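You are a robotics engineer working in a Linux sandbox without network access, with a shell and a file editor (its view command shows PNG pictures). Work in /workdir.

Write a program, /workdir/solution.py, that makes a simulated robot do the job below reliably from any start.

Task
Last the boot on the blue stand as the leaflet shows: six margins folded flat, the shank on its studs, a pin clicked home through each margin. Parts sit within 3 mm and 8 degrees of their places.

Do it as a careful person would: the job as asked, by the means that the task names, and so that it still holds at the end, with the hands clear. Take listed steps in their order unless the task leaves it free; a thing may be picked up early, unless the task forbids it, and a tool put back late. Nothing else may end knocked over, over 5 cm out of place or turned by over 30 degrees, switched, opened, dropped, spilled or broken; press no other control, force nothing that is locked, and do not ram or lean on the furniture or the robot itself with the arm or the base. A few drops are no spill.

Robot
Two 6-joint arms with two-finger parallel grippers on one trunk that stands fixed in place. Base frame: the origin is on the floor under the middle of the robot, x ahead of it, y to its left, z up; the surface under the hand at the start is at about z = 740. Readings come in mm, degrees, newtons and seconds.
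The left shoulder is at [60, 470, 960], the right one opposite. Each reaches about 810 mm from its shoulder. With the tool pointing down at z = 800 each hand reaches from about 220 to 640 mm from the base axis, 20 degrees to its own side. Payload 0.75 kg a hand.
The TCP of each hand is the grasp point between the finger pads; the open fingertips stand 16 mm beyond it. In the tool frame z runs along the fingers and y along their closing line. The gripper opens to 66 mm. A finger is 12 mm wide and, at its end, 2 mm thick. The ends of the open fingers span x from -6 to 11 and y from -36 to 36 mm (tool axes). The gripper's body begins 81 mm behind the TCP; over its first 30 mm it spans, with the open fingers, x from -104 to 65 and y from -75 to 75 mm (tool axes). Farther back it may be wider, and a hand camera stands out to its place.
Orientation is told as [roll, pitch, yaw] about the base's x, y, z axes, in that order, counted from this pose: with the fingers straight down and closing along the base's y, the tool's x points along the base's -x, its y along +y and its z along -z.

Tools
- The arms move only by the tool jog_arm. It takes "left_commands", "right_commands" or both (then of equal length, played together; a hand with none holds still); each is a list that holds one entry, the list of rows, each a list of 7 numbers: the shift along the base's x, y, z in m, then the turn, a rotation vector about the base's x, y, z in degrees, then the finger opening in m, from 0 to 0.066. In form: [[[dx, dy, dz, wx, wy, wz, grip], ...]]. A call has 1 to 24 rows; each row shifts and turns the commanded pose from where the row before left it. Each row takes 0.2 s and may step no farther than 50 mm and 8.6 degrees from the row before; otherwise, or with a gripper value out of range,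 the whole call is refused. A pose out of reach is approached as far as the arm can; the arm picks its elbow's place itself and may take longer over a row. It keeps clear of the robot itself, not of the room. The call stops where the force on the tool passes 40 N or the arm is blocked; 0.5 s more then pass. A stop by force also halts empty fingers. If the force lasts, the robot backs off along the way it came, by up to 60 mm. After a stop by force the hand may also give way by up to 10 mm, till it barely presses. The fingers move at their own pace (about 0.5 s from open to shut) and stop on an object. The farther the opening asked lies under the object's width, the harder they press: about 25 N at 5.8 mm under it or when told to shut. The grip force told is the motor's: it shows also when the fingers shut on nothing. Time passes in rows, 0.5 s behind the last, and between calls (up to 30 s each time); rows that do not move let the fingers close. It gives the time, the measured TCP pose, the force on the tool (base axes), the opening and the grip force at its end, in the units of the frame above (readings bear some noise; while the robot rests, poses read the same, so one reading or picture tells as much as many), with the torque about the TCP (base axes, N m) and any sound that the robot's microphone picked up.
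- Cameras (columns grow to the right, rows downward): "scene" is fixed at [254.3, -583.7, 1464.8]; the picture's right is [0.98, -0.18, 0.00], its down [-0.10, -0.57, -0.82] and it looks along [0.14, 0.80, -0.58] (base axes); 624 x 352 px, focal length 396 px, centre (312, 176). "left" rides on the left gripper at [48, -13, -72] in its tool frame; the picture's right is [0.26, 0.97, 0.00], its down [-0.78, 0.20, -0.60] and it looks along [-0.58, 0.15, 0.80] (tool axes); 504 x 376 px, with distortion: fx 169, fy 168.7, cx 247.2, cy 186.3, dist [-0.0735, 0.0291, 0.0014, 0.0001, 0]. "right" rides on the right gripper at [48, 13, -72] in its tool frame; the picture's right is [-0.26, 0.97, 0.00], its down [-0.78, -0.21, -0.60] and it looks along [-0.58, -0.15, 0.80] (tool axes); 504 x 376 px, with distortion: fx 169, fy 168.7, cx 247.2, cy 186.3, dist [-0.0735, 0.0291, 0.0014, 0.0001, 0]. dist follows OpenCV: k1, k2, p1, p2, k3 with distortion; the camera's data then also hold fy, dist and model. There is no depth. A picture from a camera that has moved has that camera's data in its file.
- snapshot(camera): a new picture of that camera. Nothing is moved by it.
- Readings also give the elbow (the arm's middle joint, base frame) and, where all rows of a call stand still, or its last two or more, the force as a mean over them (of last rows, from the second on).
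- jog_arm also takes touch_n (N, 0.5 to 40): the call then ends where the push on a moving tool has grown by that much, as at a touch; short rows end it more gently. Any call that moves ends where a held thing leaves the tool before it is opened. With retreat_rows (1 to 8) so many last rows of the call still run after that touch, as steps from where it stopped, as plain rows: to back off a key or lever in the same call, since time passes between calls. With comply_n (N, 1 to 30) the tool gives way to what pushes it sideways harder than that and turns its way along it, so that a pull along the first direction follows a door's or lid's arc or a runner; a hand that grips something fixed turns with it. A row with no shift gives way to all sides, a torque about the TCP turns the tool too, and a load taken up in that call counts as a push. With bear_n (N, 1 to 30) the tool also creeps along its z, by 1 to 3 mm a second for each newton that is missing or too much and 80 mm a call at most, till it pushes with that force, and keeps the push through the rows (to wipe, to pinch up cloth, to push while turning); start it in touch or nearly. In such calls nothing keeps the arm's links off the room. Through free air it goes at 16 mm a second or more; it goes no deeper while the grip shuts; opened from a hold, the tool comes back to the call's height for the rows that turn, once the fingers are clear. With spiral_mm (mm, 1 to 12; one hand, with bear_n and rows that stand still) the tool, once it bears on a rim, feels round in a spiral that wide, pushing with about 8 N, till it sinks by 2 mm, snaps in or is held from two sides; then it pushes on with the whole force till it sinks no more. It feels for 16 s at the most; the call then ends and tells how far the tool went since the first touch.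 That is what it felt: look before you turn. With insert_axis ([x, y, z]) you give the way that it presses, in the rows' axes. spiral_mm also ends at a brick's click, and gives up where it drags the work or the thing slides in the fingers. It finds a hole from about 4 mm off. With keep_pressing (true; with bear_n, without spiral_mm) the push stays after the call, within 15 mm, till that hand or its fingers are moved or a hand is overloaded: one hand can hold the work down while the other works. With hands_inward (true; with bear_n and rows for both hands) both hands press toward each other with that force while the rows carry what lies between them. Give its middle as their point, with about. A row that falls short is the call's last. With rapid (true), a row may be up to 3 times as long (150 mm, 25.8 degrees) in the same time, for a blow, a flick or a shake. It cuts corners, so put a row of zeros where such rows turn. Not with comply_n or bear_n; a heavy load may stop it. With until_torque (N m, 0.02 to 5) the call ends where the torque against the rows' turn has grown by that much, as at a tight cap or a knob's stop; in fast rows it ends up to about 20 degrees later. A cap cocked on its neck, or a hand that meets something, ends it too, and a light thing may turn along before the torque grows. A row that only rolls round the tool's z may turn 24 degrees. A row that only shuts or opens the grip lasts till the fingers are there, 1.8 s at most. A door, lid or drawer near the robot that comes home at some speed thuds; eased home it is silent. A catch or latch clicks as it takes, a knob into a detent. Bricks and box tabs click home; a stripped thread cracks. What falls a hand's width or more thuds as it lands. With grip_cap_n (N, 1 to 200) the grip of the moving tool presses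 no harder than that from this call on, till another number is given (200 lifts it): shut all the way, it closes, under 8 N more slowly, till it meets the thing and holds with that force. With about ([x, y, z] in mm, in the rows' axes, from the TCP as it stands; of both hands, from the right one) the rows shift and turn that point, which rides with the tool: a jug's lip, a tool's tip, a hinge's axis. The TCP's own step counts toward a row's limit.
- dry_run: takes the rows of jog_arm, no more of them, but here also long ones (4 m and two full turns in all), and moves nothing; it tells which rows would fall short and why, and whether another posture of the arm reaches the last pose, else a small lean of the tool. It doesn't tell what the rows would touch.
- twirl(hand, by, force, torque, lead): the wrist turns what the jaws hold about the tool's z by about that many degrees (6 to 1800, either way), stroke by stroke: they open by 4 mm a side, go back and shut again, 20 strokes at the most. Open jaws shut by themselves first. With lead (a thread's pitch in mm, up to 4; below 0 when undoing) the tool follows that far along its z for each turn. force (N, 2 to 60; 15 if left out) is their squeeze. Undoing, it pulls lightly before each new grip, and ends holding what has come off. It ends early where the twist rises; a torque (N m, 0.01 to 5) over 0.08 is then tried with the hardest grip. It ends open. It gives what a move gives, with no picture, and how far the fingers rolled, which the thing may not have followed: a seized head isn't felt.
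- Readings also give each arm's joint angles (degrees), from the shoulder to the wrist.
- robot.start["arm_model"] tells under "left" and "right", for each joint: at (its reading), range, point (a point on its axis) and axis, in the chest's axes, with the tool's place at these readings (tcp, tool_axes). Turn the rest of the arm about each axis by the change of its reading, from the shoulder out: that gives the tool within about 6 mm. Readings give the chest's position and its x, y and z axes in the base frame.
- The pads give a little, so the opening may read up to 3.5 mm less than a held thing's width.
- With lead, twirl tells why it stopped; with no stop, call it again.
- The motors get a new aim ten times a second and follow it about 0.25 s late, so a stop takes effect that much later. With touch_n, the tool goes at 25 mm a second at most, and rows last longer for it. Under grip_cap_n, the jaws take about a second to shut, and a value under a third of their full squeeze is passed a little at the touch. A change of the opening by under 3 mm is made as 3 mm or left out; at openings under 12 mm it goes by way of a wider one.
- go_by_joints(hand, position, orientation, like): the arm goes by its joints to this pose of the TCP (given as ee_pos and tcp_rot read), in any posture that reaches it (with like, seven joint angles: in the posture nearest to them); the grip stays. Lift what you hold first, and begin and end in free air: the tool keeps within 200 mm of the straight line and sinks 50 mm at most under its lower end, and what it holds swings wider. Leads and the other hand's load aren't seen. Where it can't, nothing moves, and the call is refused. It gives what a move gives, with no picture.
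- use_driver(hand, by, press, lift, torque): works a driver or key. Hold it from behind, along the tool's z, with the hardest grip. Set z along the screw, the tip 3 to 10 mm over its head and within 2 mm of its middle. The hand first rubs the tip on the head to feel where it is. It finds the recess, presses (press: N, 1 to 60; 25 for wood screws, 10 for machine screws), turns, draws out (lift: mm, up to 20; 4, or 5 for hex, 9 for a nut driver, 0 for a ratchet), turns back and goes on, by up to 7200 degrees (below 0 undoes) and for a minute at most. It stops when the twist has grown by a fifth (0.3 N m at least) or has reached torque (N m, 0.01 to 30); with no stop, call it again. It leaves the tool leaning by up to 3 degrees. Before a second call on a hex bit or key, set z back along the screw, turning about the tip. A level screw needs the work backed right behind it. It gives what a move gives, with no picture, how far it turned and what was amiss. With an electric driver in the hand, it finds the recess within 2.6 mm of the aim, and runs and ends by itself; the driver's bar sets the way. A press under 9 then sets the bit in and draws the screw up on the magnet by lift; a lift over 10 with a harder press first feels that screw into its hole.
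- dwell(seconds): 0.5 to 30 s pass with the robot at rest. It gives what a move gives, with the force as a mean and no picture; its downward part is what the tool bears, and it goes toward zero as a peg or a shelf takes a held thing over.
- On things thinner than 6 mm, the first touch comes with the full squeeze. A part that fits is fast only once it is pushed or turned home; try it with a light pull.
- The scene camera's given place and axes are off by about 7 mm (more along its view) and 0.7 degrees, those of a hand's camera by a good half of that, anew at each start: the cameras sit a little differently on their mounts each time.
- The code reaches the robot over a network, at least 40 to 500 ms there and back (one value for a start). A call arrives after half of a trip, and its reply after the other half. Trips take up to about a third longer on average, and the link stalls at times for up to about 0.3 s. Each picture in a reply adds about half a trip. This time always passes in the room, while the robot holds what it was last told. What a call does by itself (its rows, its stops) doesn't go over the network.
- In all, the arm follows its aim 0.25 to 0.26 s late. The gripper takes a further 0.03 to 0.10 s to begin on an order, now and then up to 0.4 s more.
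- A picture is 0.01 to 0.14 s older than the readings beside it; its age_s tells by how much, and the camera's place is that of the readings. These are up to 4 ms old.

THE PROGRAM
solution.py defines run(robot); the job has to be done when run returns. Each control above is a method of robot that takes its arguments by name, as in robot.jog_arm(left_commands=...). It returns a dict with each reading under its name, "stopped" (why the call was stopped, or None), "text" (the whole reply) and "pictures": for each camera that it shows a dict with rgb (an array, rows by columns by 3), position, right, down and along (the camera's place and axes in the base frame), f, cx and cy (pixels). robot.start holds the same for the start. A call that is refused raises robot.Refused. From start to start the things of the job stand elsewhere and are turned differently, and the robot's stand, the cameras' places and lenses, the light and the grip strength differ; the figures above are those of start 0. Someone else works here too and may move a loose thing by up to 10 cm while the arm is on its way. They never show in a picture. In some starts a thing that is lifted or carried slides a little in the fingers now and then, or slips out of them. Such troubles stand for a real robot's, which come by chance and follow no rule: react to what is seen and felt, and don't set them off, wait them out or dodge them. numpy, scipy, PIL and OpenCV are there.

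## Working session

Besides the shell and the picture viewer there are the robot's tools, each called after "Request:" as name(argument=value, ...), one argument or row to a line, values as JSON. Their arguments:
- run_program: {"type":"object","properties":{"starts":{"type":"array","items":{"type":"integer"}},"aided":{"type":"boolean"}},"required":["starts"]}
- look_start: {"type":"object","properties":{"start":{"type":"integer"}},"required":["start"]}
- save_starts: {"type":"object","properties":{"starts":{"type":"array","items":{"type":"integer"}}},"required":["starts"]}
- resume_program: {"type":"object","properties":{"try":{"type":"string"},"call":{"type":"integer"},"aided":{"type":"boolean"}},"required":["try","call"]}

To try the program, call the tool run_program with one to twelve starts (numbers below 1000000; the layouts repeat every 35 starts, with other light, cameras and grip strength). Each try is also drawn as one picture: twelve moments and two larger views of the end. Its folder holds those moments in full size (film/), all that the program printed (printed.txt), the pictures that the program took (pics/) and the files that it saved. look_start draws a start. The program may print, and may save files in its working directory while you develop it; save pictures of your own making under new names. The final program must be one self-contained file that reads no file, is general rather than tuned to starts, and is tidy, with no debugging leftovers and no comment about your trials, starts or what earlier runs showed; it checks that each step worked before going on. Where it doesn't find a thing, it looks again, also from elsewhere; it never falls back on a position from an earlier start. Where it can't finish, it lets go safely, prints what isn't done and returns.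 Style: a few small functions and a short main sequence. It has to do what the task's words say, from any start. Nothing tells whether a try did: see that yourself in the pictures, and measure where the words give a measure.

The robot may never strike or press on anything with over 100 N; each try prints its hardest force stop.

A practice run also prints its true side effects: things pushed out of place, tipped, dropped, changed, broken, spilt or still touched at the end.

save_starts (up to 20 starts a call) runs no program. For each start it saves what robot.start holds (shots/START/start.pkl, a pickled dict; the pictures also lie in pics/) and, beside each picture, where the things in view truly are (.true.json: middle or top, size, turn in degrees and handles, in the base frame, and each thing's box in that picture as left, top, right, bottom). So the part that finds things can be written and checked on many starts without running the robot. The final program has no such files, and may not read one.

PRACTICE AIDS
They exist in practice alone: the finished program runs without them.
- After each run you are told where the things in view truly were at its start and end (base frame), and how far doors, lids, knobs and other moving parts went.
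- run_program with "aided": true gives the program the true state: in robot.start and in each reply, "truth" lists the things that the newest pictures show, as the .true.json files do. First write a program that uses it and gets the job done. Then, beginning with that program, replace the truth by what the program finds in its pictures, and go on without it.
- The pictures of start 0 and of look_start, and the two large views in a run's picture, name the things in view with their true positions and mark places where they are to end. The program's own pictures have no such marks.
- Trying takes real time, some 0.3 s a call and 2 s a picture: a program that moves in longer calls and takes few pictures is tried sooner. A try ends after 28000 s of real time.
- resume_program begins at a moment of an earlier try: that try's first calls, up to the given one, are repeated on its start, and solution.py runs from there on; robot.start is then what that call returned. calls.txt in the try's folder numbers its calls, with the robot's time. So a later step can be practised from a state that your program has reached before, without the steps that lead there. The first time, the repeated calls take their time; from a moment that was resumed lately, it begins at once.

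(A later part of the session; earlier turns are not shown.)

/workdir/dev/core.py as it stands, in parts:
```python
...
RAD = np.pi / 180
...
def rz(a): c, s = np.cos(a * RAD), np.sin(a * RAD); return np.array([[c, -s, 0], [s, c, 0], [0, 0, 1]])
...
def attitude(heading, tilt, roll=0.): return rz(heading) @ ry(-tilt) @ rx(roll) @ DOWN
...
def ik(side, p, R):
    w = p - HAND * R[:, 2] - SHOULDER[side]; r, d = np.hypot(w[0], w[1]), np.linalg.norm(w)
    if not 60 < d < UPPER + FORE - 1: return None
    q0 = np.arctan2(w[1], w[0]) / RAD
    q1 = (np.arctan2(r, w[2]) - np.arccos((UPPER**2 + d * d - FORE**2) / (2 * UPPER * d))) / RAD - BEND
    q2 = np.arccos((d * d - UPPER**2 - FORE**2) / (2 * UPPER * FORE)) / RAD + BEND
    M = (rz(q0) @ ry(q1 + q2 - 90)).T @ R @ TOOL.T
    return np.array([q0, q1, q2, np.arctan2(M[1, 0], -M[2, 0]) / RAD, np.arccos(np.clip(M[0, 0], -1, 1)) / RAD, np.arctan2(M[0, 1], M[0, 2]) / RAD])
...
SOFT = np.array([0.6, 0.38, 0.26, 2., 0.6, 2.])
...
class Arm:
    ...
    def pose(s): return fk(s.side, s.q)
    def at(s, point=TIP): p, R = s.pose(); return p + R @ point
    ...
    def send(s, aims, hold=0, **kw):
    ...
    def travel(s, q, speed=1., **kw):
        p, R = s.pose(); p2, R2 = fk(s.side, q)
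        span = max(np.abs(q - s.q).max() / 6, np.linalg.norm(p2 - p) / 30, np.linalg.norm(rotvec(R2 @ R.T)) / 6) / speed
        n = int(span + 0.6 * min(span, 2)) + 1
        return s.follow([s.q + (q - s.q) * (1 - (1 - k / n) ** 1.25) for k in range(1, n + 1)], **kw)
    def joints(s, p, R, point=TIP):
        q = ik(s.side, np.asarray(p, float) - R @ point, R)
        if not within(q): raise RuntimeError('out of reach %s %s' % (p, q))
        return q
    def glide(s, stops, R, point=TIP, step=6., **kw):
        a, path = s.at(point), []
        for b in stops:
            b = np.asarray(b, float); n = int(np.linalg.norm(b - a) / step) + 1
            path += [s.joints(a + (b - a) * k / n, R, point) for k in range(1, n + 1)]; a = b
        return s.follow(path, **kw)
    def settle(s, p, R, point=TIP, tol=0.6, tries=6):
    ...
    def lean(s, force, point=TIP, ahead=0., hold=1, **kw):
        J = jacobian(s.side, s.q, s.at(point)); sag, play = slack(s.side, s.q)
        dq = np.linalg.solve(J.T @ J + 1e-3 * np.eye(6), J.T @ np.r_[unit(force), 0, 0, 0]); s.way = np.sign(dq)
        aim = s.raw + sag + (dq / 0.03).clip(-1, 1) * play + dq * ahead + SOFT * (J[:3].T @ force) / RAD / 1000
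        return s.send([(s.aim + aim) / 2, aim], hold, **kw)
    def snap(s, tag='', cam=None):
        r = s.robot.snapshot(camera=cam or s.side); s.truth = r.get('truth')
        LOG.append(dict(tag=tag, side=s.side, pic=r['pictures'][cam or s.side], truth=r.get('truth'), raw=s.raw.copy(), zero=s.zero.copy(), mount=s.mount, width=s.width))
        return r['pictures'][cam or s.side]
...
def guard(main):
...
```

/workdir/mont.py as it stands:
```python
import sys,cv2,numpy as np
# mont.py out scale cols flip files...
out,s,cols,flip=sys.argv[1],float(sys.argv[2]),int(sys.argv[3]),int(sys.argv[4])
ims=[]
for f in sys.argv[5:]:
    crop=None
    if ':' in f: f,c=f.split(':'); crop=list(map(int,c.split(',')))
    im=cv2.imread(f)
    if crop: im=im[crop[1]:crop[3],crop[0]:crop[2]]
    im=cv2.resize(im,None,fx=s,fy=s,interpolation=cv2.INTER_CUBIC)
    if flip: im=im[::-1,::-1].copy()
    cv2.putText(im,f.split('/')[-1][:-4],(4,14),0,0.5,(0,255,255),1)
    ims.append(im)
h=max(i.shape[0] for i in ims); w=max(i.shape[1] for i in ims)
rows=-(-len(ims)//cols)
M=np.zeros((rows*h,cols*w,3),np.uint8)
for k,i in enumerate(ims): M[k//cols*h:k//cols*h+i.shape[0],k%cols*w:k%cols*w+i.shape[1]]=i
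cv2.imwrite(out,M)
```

View /workdir/v/a.png

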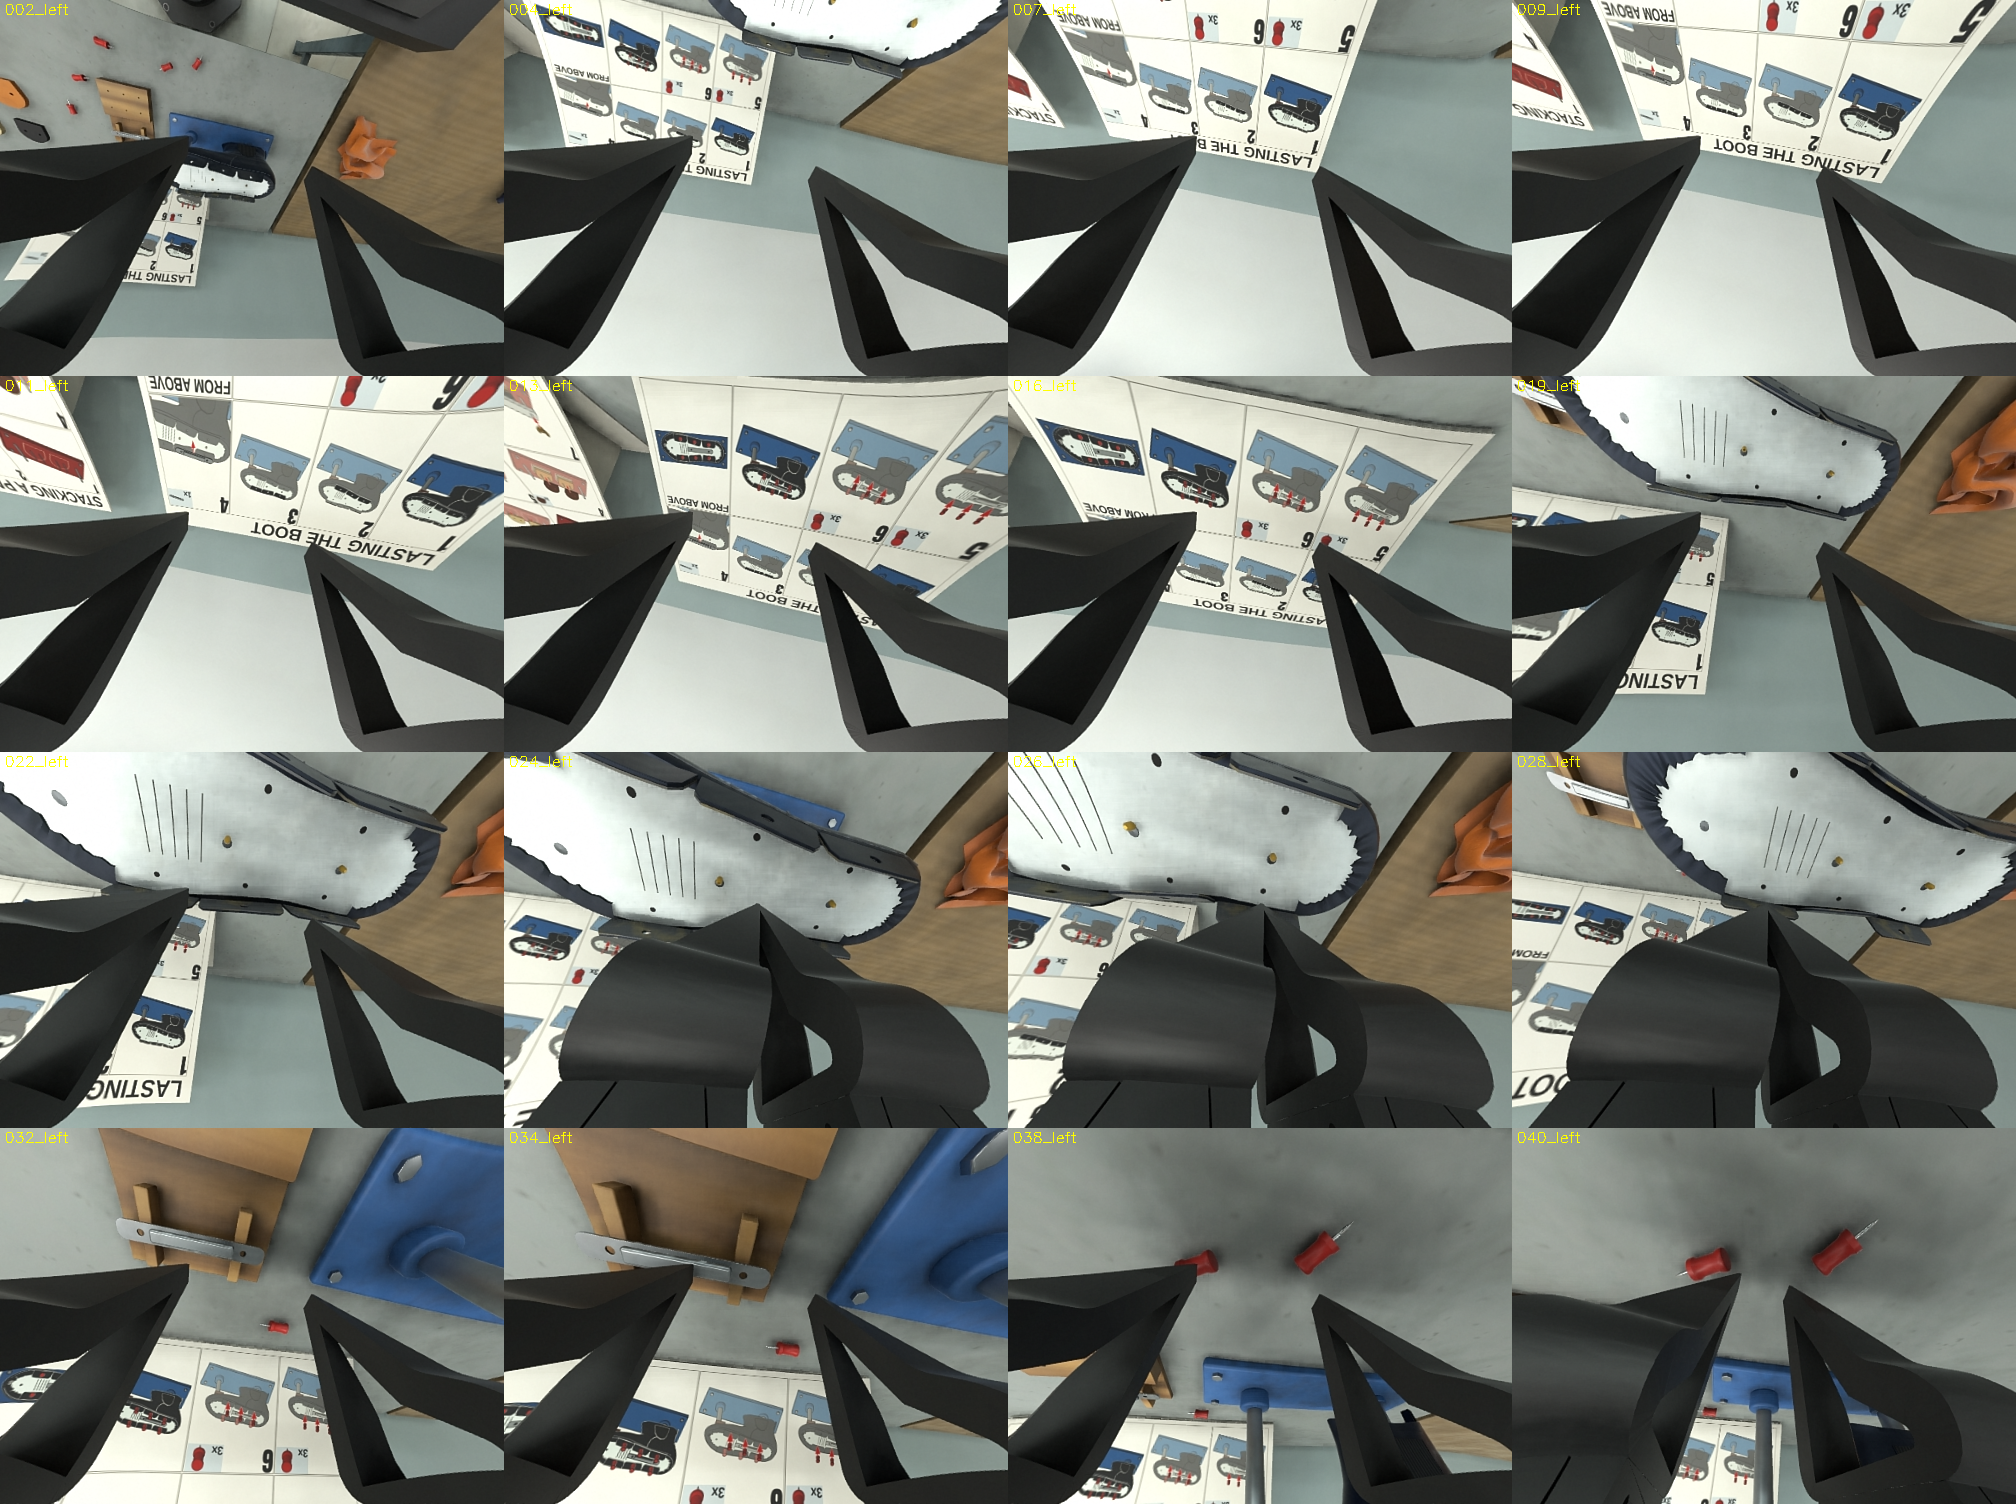

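View /workdir/v/b.png

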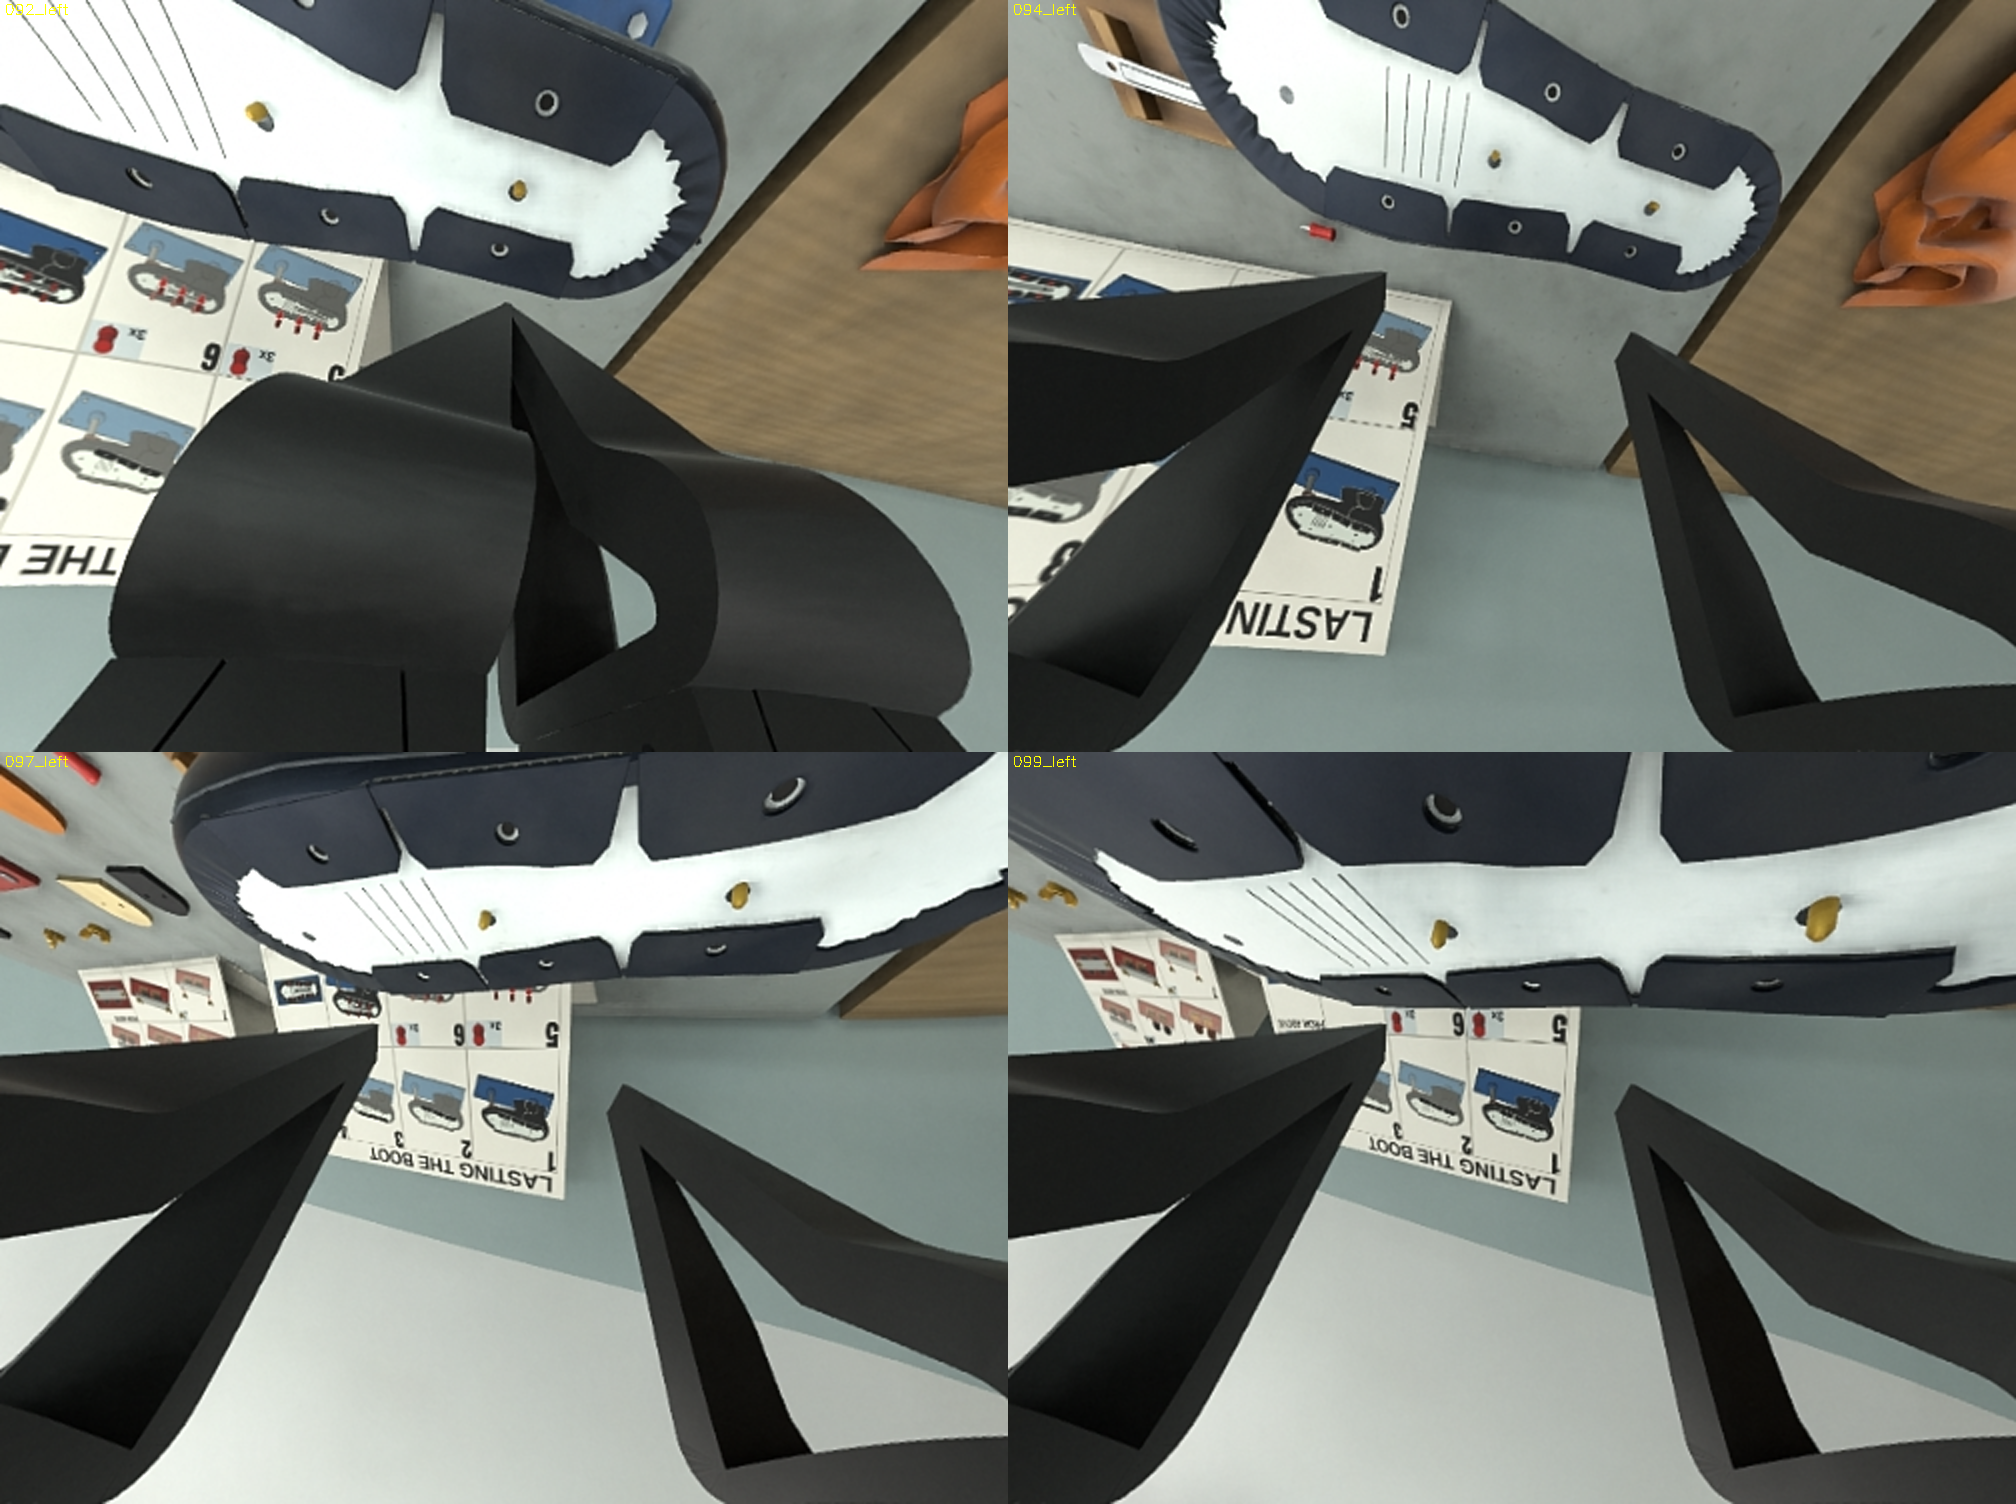

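```bash
cd /workdir && python mont.py v/a.png 6 1 0 runs/004_start0/pics/040_left.png:160,80,390,170 runs/004_start0/pics/034_left.png:60,80,290,180
```

```text
(no output)
```

View /workdir/v/a.png

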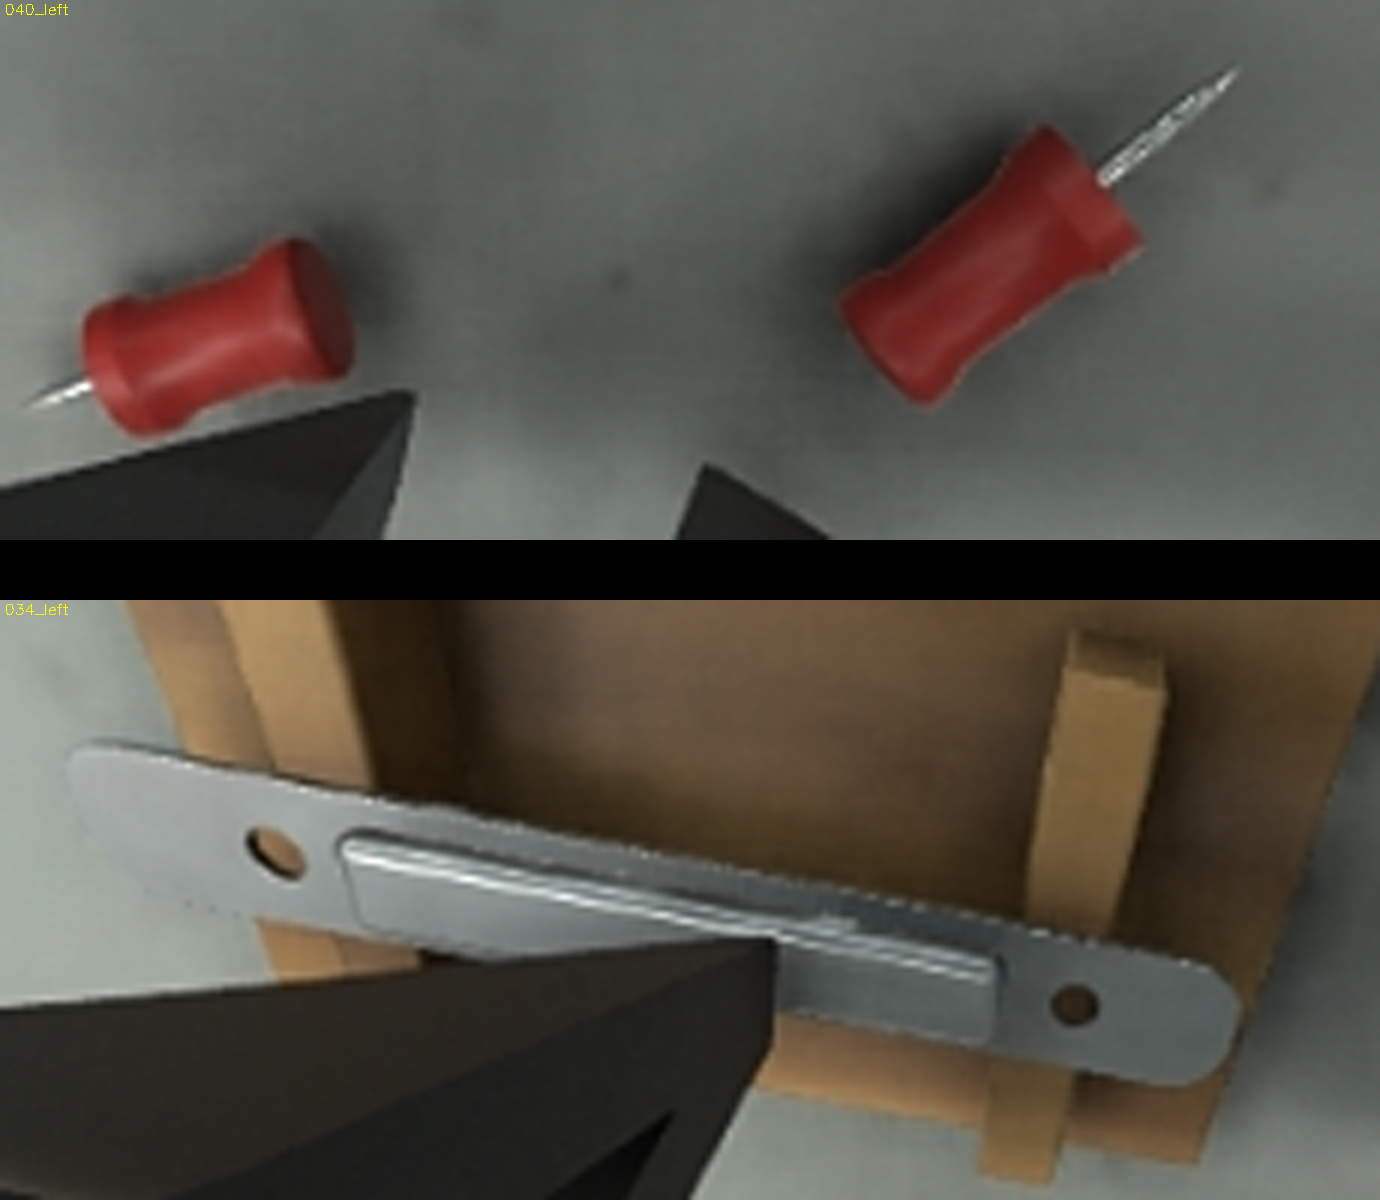

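```bash
cd /workdir && cat > dev/e5.py <<'EOF'
HINGE = [(-40.3, -53), (-35.5, 0), (-31, 53), (39.3, -53), (35.8, 0), (31.6, 53)]
SOFT[:] = [0.3, 0.26, 0.15, 1., 0.3, 1.]
def pins(A): return [(t['centre'], t['yaw'], t['tilt']) for t in A.truth if 'pin' in t['name'] and 'block' not in t['name']]
def low(R, grip=np.array([3.4, 0, 0])):
    return max(-(R @ c)[2] for c in ([8.3, 0, 16], [-1.5, 0, 16]))
def pick(L, c, R, tag):
    # c: centre of the head; pad point lies so that the lowest fingertip corner is 1.2 mm over the table
    z = (low(R) + 1.2 - 6 + R[2, 0] * 3.4) / -R[2, 2]; pt = np.array([3.4, 0, z]); print('pad point', pt)
    L.grip = 30
    L.travel(L.joints(c + [0, 0, 50], R, pt)); L.settle(c + [0, 0, 50], R, pt, 1); L.snap(tag + ' over'); print(pins(L))
    L.glide([c + [0, 0, 14]], R, pt); L.settle(c + [0, 0, 14], R, pt); L.snap(tag + ' near')
    L.glide([c], R, pt, step=4); L.settle(c, R, pt); print('at', L.at(pt) - c, L.force); L.snap(tag + ' at')
    L.grip = 0; L.send([], 3); print('shut', L.width, L.r['left_gripper_force'], L.at(pt) - c, L.force)
    p, Rn = L.pose(); held = Rn.T @ (c - p); print('held', held)
    L.snap(tag + ' shut'); print(pins(L))
    L.glide([c + [0, 0, 50]], R, pt); L.snap(tag + ' up'); print(pins(L), L.width)
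    return held, Rn
def main(robot):
    L, Rr = Arm(robot, 'left'), Arm(robot, 'right')
    L.zero = np.array([-0.9, 0.35, -0.26, 2.65, -1.32, 0.67]); B = np.array([467.45, 276, 916])
    Rr.travel(ik('right', np.array([300, -400, 1050.]), attitude(10, 0)))
    L.grip = 0; R = attitude(0, 15)
    L.travel(L.joints(B + [0, 0, 100], R))
    for x, y in HINGE:
        s = -np.sign(x); H = B + [x, y, 2]; u = np.array([s, 0, 0.])
        a = H - u * 15 + [0, 0, 32]
        L.glide([a], R, step=15); L.settle(a, R, tol=1.5)
        L.glide([H - u * 15 + [0, 0, 10], H + u * 7 + [0, 0, 10], H + u * 11 + [0, 0, 6]], R, step=4, free=False)
        L.lean(np.array([0, 0, -8]), ahead=2); print('lean', L.at() - H, L.force)
        L.glide([L.at() + [0, 0, 30]], R, step=15)
    L.travel(L.joints([310, 130, 980], attitude(-60, 0)))
    yaw = -60; d = np.array([np.cos(yaw * RAD), np.sin(yaw * RAD), 0]); c = np.array([327, 117.5, 746]) - 6 * d
    held, R0 = pick(L, c, attitude(yaw, 0), 'flat')
    S = np.array([320, 80, 746.]); h = 60
    R = attitude(h, 0)
    L.travel(L.joints(S + [0, 0, 40], rz(h - yaw) @ R0, held))
EOF
cat >> dev/e5.py <<'EOF'
    R = rz(h - yaw) @ R0
    L.glide([S + [0, 0, 8]], R, held); L.settle(S + [0, 0, 8], R, held)
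    L.glide([S + [0, 0, 0.5]], R, held, step=3); L.settle(S + [0, 0, 0.3], R, held); print('laid', L.at(held) - S, L.force)
    L.grip = 26; L.send([], 3); L.snap('let go'); print(pins(L))
    L.glide([S + [0, 0, 50]], R, held); L.snap('above'); print(pins(L))
    # the tip now points along h; a second grip leans towards it
    for tilt in (35,):
        R = attitude(h - 180, -tilt)
        held, R1 = pick(L, S, R, 'lean')
    axis = R1.T @ np.array([np.cos(h * RAD), np.sin(h * RAD), 0]); tip = held + 22 * axis; print('axis', axis, 'tip', tip)
    L.travel(L.joints([330, 120, 1000], attitude(-60, 0)))
    R = attitude(-15, 55); H = B + [24.1, 0.1, 2.5]
    L.travel(L.joints(H + [0, 0, 50], R, tip)); L.snap('over boot'); print(pins(L), R @ axis)
    L.glide([H + [0, 0, 5]], R, tip); L.settle(H + [0, 0, 5], R, tip, 0.4); print(L.at(tip) - H); L.snap('over hole'); print(pins(L))
run = guard(main)
EOF
cat dev/core.py dev/e5.py > solution.py && python - <<'EOF'
import sys; sys.path.insert(0,'/workdir/dev')
from core import *
for h in (-30,0,30,60,90,-180,-150):
    for t in (0,-35):
        R=attitude(h-180 if t else h,t); print(h,t,ik('left',np.array([320,80,756.]),R))
EOF
```

```text
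-30 0 [-56.31  40.34  89.96   0.    49.7  -26.31]
-30 -35 [-64.21  33.48 115.64  87.63  18.83  63.39]
0 0 [-56.31  40.34  89.96   0.    49.7  -56.31]
0 -35 [-69.55  38.45 104.04  57.69  39.49  63.8 ]
30 0 [-56.31  40.34  89.96   0.    49.7  -86.31]
30 -35 [-70.23  45.91  87.46  40.3   60.77  55.07]
60 0 [ -56.31   40.34   89.96    0.     49.7  -116.31]
60 -35 [-67.5   54.58  68.87  27.45  80.79  42.12]
90 0 [ -56.31   40.34   89.96    0.     49.7  -146.31]
90 -35 [-62.74  62.87  51.49  15.36  97.27  24.88]
-180 0 [-56.31  40.34  89.96   0.    49.7  123.69]
-180 -35 [-46.15  56.73  64.32 -24.52  85.29 -38.31]
-150 0 [-56.31  40.34  89.96   0.    49.7   93.69]
-150 -35 [-42.8   47.98  82.96 -36.9   65.88 -52.25]
```

Request:
run_program(
  starts=[0],
  aided=true,
)

```text
start 0: the program ran to its end; ended at 130 s after 101 calls; force stops 0; side effects: lasting pin3 is still touched; picture: runs/008_start0/film.png
truly, at the start (base frame, mm): steel shank middle [493.0, 30.0, 762.0], turned -90.0 degrees; red lasting pin middle [311.0, 7.0, 746.0], turned 82.0 degrees; red lasting pin middle [574.0, 115.0, 746.0], turned -91.0 degrees; red lasting pin middle [383.0, -58.0, 746.0], turned 104.0 degrees; red lasting pin middle [324.0, 117.0, 746.0], turned -60.0 degrees; red lasting pin middle [454.0, -105.0, 746.0], turned -177.0 degrees; red lasting pin middle [297.0, 186.0, 746.0], turned 150.0 degrees; near waist margin middle [430.0, 274.0, 926.0], turned to 75.9 degrees (shut 0.0, open 80.0); near heel margin middle [434.0, 327.0, 926.0], turned to 77.1 degrees (shut 0.0, open 80.0); near ball margin middle [424.0, 221.0, 926.0], turned to 77.9 degrees (shut 0.0, open 80.0); far waist margin middle [496.0, 274.0, 926.0], turned to 74.1 degrees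 (shut 0.0, open 80.0); far heel margin middle [492.0, 327.0, 926.0], turned to 74.5 degrees (shut 0.0, open 80.0); far ball margin middle [500.0, 221.0, 926.0], turned to 76.6 degrees (shut 0.0, open 80.0); pin block middle [448.0, 30.0, 750.0], turned -90.0 degrees; orange heel lift middle [460.0, -220.0, 744.0], turned -88.0 degrees; brown heel lift middle [369.0, -310.0, 744.0], turned -100.0 degrees
truly, at the end (base frame, mm): steel shank middle [493.0, 30.0, 762.0], turned -90.0 degrees; red lasting pin middle [311.0, 7.0, 746.0], turned 82.0 degrees; red lasting pin middle [574.0, 115.0, 746.0], turned -91.0 degrees; red lasting pin middle [383.0, -58.0, 746.0], turned 104.0 degrees; red lasting pin middle [485.0, 272.0, 943.0], turned 171.0 degrees; red lasting pin middle [297.0, 186.0, 746.0], turned 150.0 degrees; far waist margin middle [489.0, 273.0, 917.0], turned to -0.0 degrees (shut 0.0, open 80.0); near waist margin middle [437.0, 273.0, 917.0], turned to -0.0 degrees (shut 0.0, open 80.0); far heel margin middle [486.0, 327.0, 918.0], turned to 3.0 degrees (shut 0.0, open 80.0); far ball margin middle [493.0, 221.0, 917.0], turned to -0.0 degrees (shut 0.0, open 80.0); near heel margin middle [441.0, 327.0, 917.0], turned to -0.0 degrees (shut 0.0, open 80.0); near ball margin middle [431.0, 221.0, 920.0], turned to 12.8 degrees (shut 0.0, open 80.0); press bar middle [338.0, -495.0, 746.0], turned -90.0 degrees; pin block middle [448.0, 30.0, 750.0], turned -90.0 degrees; brown heel lift middle [369.0, -310.0, 744.0], turned -100.0 degrees; lasting leaflet middle [720.0, 44.0, 873.0], turned -87.0 degrees
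truly, parts that move: near waist margin turns from 0 (shut) to 80 (open) degrees: 75.9 at the start, -0 to 75.9 on the way, -0 at the end; near heel margin turns from 0 (shut) to 80 (open) degrees: 77.1 at the start, -0 to 77.1 on the way, -0 at the end; near ball margin turns from 0 (shut) to 80 (open) degrees: 77.9 at the start, 12.8 to 77.9 on the way, 12.8 at the end; far waist margin turns from 0 (shut) to 80 (open) degrees: 74.1 at the start, -0 to 74.1 on the way, -0 at the end; far heel margin turns from 0 (shut) to 80 (open) degrees: 74.5 at the start, -0 to 74.5 on the way, 3 at the end; far ball margin turns from 0 (shut) to 80 (open) degrees: 76.6 at the start, -0 to 76.6 on the way, -0 at the end
4.0, 90), ([454.0, -105.0, 746.0], -177.0, 90), ([297.0, 186.0, 746.0], 150.0, 90)] 10.4
axis [0.82 0.   0.58] tip [21.59  2.96 26.91]
[([311.0, 7.0, 746.0], 82.0, 90), ([574.0, 115.0, 746.0], -91.0, 90), ([383.0, -58.0, 746.0], 104.0, 90), ([484.0, 271.0, 987.0], 172.0, 1), ([454.0, -105.0, 746.0], -177.0, 90), ([297.0, 186.0, 746.0], 150.0, 90)] [ 0.  0. -1.]
[-0.33 -0.17  4.89]
[([311.0, 7.0, 746.0], 82.0, 90), ([574.0, 115.0, 746.0], -91.0, 90), ([383.0, -58.0, 746.0], 104.0, 90), ([485.0, 272.0, 943.0], 171.0, 1), ([454.0, -105.0, 746.0], -177.0, 90), ([297.0, 186.0, 746.0], 150.0, 90)]
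```

```bash
cd /workdir && cut -c1-330 runs/008_start0/printed.txt; ls runs/008_start0/pics/*left.png; python mont.py v/a.png 1.3 5 0 $(ls runs/008_start0/pics/*left.png | tail -n +2 | sed 's/$/:110,20,400,260/'); tail -3 runs/008_start0/calls.txt | cut -c1-200
```

```text
lean [ 7.   -0.91  2.43] [ 4.4 -2.7 15.8]
lean [11.16 -0.26  1.77] [ 1.5 -0.9 15. ]
lean [8.19 0.54 1.43] [ 1.1 -1.  18.2]
lean [-7.58  1.01  0.81] [ 2.3 -2.4  7.6]
lean [-9.76  0.43  1.5 ] [-4.3 -0.3 13.4]
lean [-7.44  1.2   0.19] [ 5.5 -2.2 16.8]
pad point [ 3.4  0.  11.2]
[([311.0, 7.0, 746.0], 82.0, 90), ([574.0, 115.0, 746.0], -91.0, 90), ([383.0, -58.0, 746.0], 104.0, 90), ([324.0, 117.0, 746.0], -60.0, 90), ([454.0, -105.0, 746.0], -177.0, 90), ([297.0, 186.0, 746.0], 150.0, 90)]
at [-0.27  0.12 -0.18] [-0.8  0.6  4. ]
shut 10.6 24.6 [-3.8  -1.11 -0.32] [ 4.3 -8.   7. ]
held [ 2.51  3.85 10.86]
[([311.0, 7.0, 746.0], 82.0, 90), ([574.0, 115.0, 746.0], -91.0, 90), ([383.0, -58.0, 746.0], 104.0, 90), ([320.0, 115.0, 746.0], -156.0, 90), ([454.0, -105.0, 746.0], -177.0, 90), ([297.0, 186.0, 746.0], 150.0, 90)]
[([311.0, 7.0, 746.0], 82.0, 90), ([574.0, 115.0, 746.0], -91.0, 90), ([383.0, -58.0, 746.0], 104.0, 90), ([324.0, 118.0, 796.0], -160.0, 90), ([454.0, -105.0, 746.0], -177.0, 90), ([297.0, 186.0, 746.0], 150.0, 90)] 10.6
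laid [-0.    0.26  0.12] [ 1.  -2.2  7.2]
[([311.0, 7.0, 746.0], 82.0, 90), ([574.0, 115.0, 746.0], -91.0, 90), ([383.0, -58.0, 746.0], 104.0, 90), ([326.0, 79.0, 746.0], -30.0, 90), ([454.0, -105.0, 746.0], -177.0, 90), ([297.0, 186.0, 746.0], 150.0, 90)]
[([311.0, 7.0, 746.0], 82.0, 90), ([574.0, 115.0, 746.0], -91.0, 90), ([383.0, -58.0, 746.0], 104.0, 90), ([326.0, 79.0, 746.0], -30.0, 90), ([454.0, -105.0, 746.0], -177.0, 90), ([297.0, 186.0, 746.0], 150.0, 90)]
pad point [ 3.4   0.   13.57]
[([311.0, 7.0, 746.0], 82.0, 90), ([574.0, 115.0, 746.0], -91.0, 90), ([383.0, -58.0, 746.0], 104.0, 90), ([326.0, 79.0, 746.0], -30.0, 90), ([454.0, -105.0, 746.0], -177.0, 90), ([297.0, 186.0, 746.0], 150.0, 90)]
at [ 0.26 -0.51  0.61] [  7.9 -19.8   7.9]
shut 10.4 25.3 [-2.79  0.96  0.46] [ 1.4 -8.7  7.7]
held [ 3.59  2.9  14.25]
[([311.0, 7.0, 746.0], 82.0, 90), ([574.0, 115.0, 746.0], -91.0, 90), ([383.0, -58.0, 746.0], 104.0, 90), ([316.0, 83.0, 746.0], 151.0, 90), ([454.0, -105.0, 746.0], -177.0, 90), ([297.0, 186.0, 746.0], 150.0, 90)]
[([311.0, 7.0, 746.0], 82.0, 90), ([574.0, 115.0, 746.0], -91.0, 90), ([383.0, -58.0, 746.0], 104.0, 90), ([316.0, 86.0, 791.0], 154.0, 90), ([454.0, -105.0, 746.0], -177.0, 90), ([297.0, 186.0, 746.0], 150.0, 90)] 10.4
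axis [0.82 0.   0.58] tip [21.59  2.96 26.91]
[([311.0, 7.0, 746.0], 82.0, 90), ([574.0, 115.0, 746.0], -91.0, 90), ([383.0, -58.0, 746.0], 104.0, 90), ([484.0, 271.0, 987.0], 172.0, 1), ([454.0, -105.0, 746.0], -177.0, 90), ([297.0, 186.0, 746.0], 150.0, 90)] [ 0.  0. -1.]
[-0.33 -0.17  4.89]
[([311.0, 7.0, 746.0], 82.0, 90), ([574.0, 115.0, 746.0], -91.0, 90), ([383.0, -58.0, 746.0], 104.0, 90), ([485.0, 272.0, 943.0], 171.0, 1), ([454.0, -105.0, 746.0], -177.0, 90), ([297.0, 186.0, 746.0], 150.0, 90)]
                                                                                                                                                                                                                                                                                                                                          
runs/008_start0/pics/000_left.png
runs/008_start0/pics/051_left.png
runs/008_start0/pics/058_left.png
runs/008_start0/pics/064_left.png
runs/008_start0/pics/066_left.png
runs/008_start0/pics/069_left.png
runs/008_start0/pics/080_left.png
runs/008_start0/pics/082_left.png
runs/008_start0/pics/091_left.png
runs/008_start0/pics/095_left.png
runs/008_start0/pics/104_left.png
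runs/008_start0/pics/106_left.png
runs/008_start0/pics/109_left.png
runs/008_start0/pics/113_left.png
runs/008_start0/pics/120_left.png
99 129.5 s jog_arm
100 130.3 s jog_arm
101 130.4 s snapshot
```

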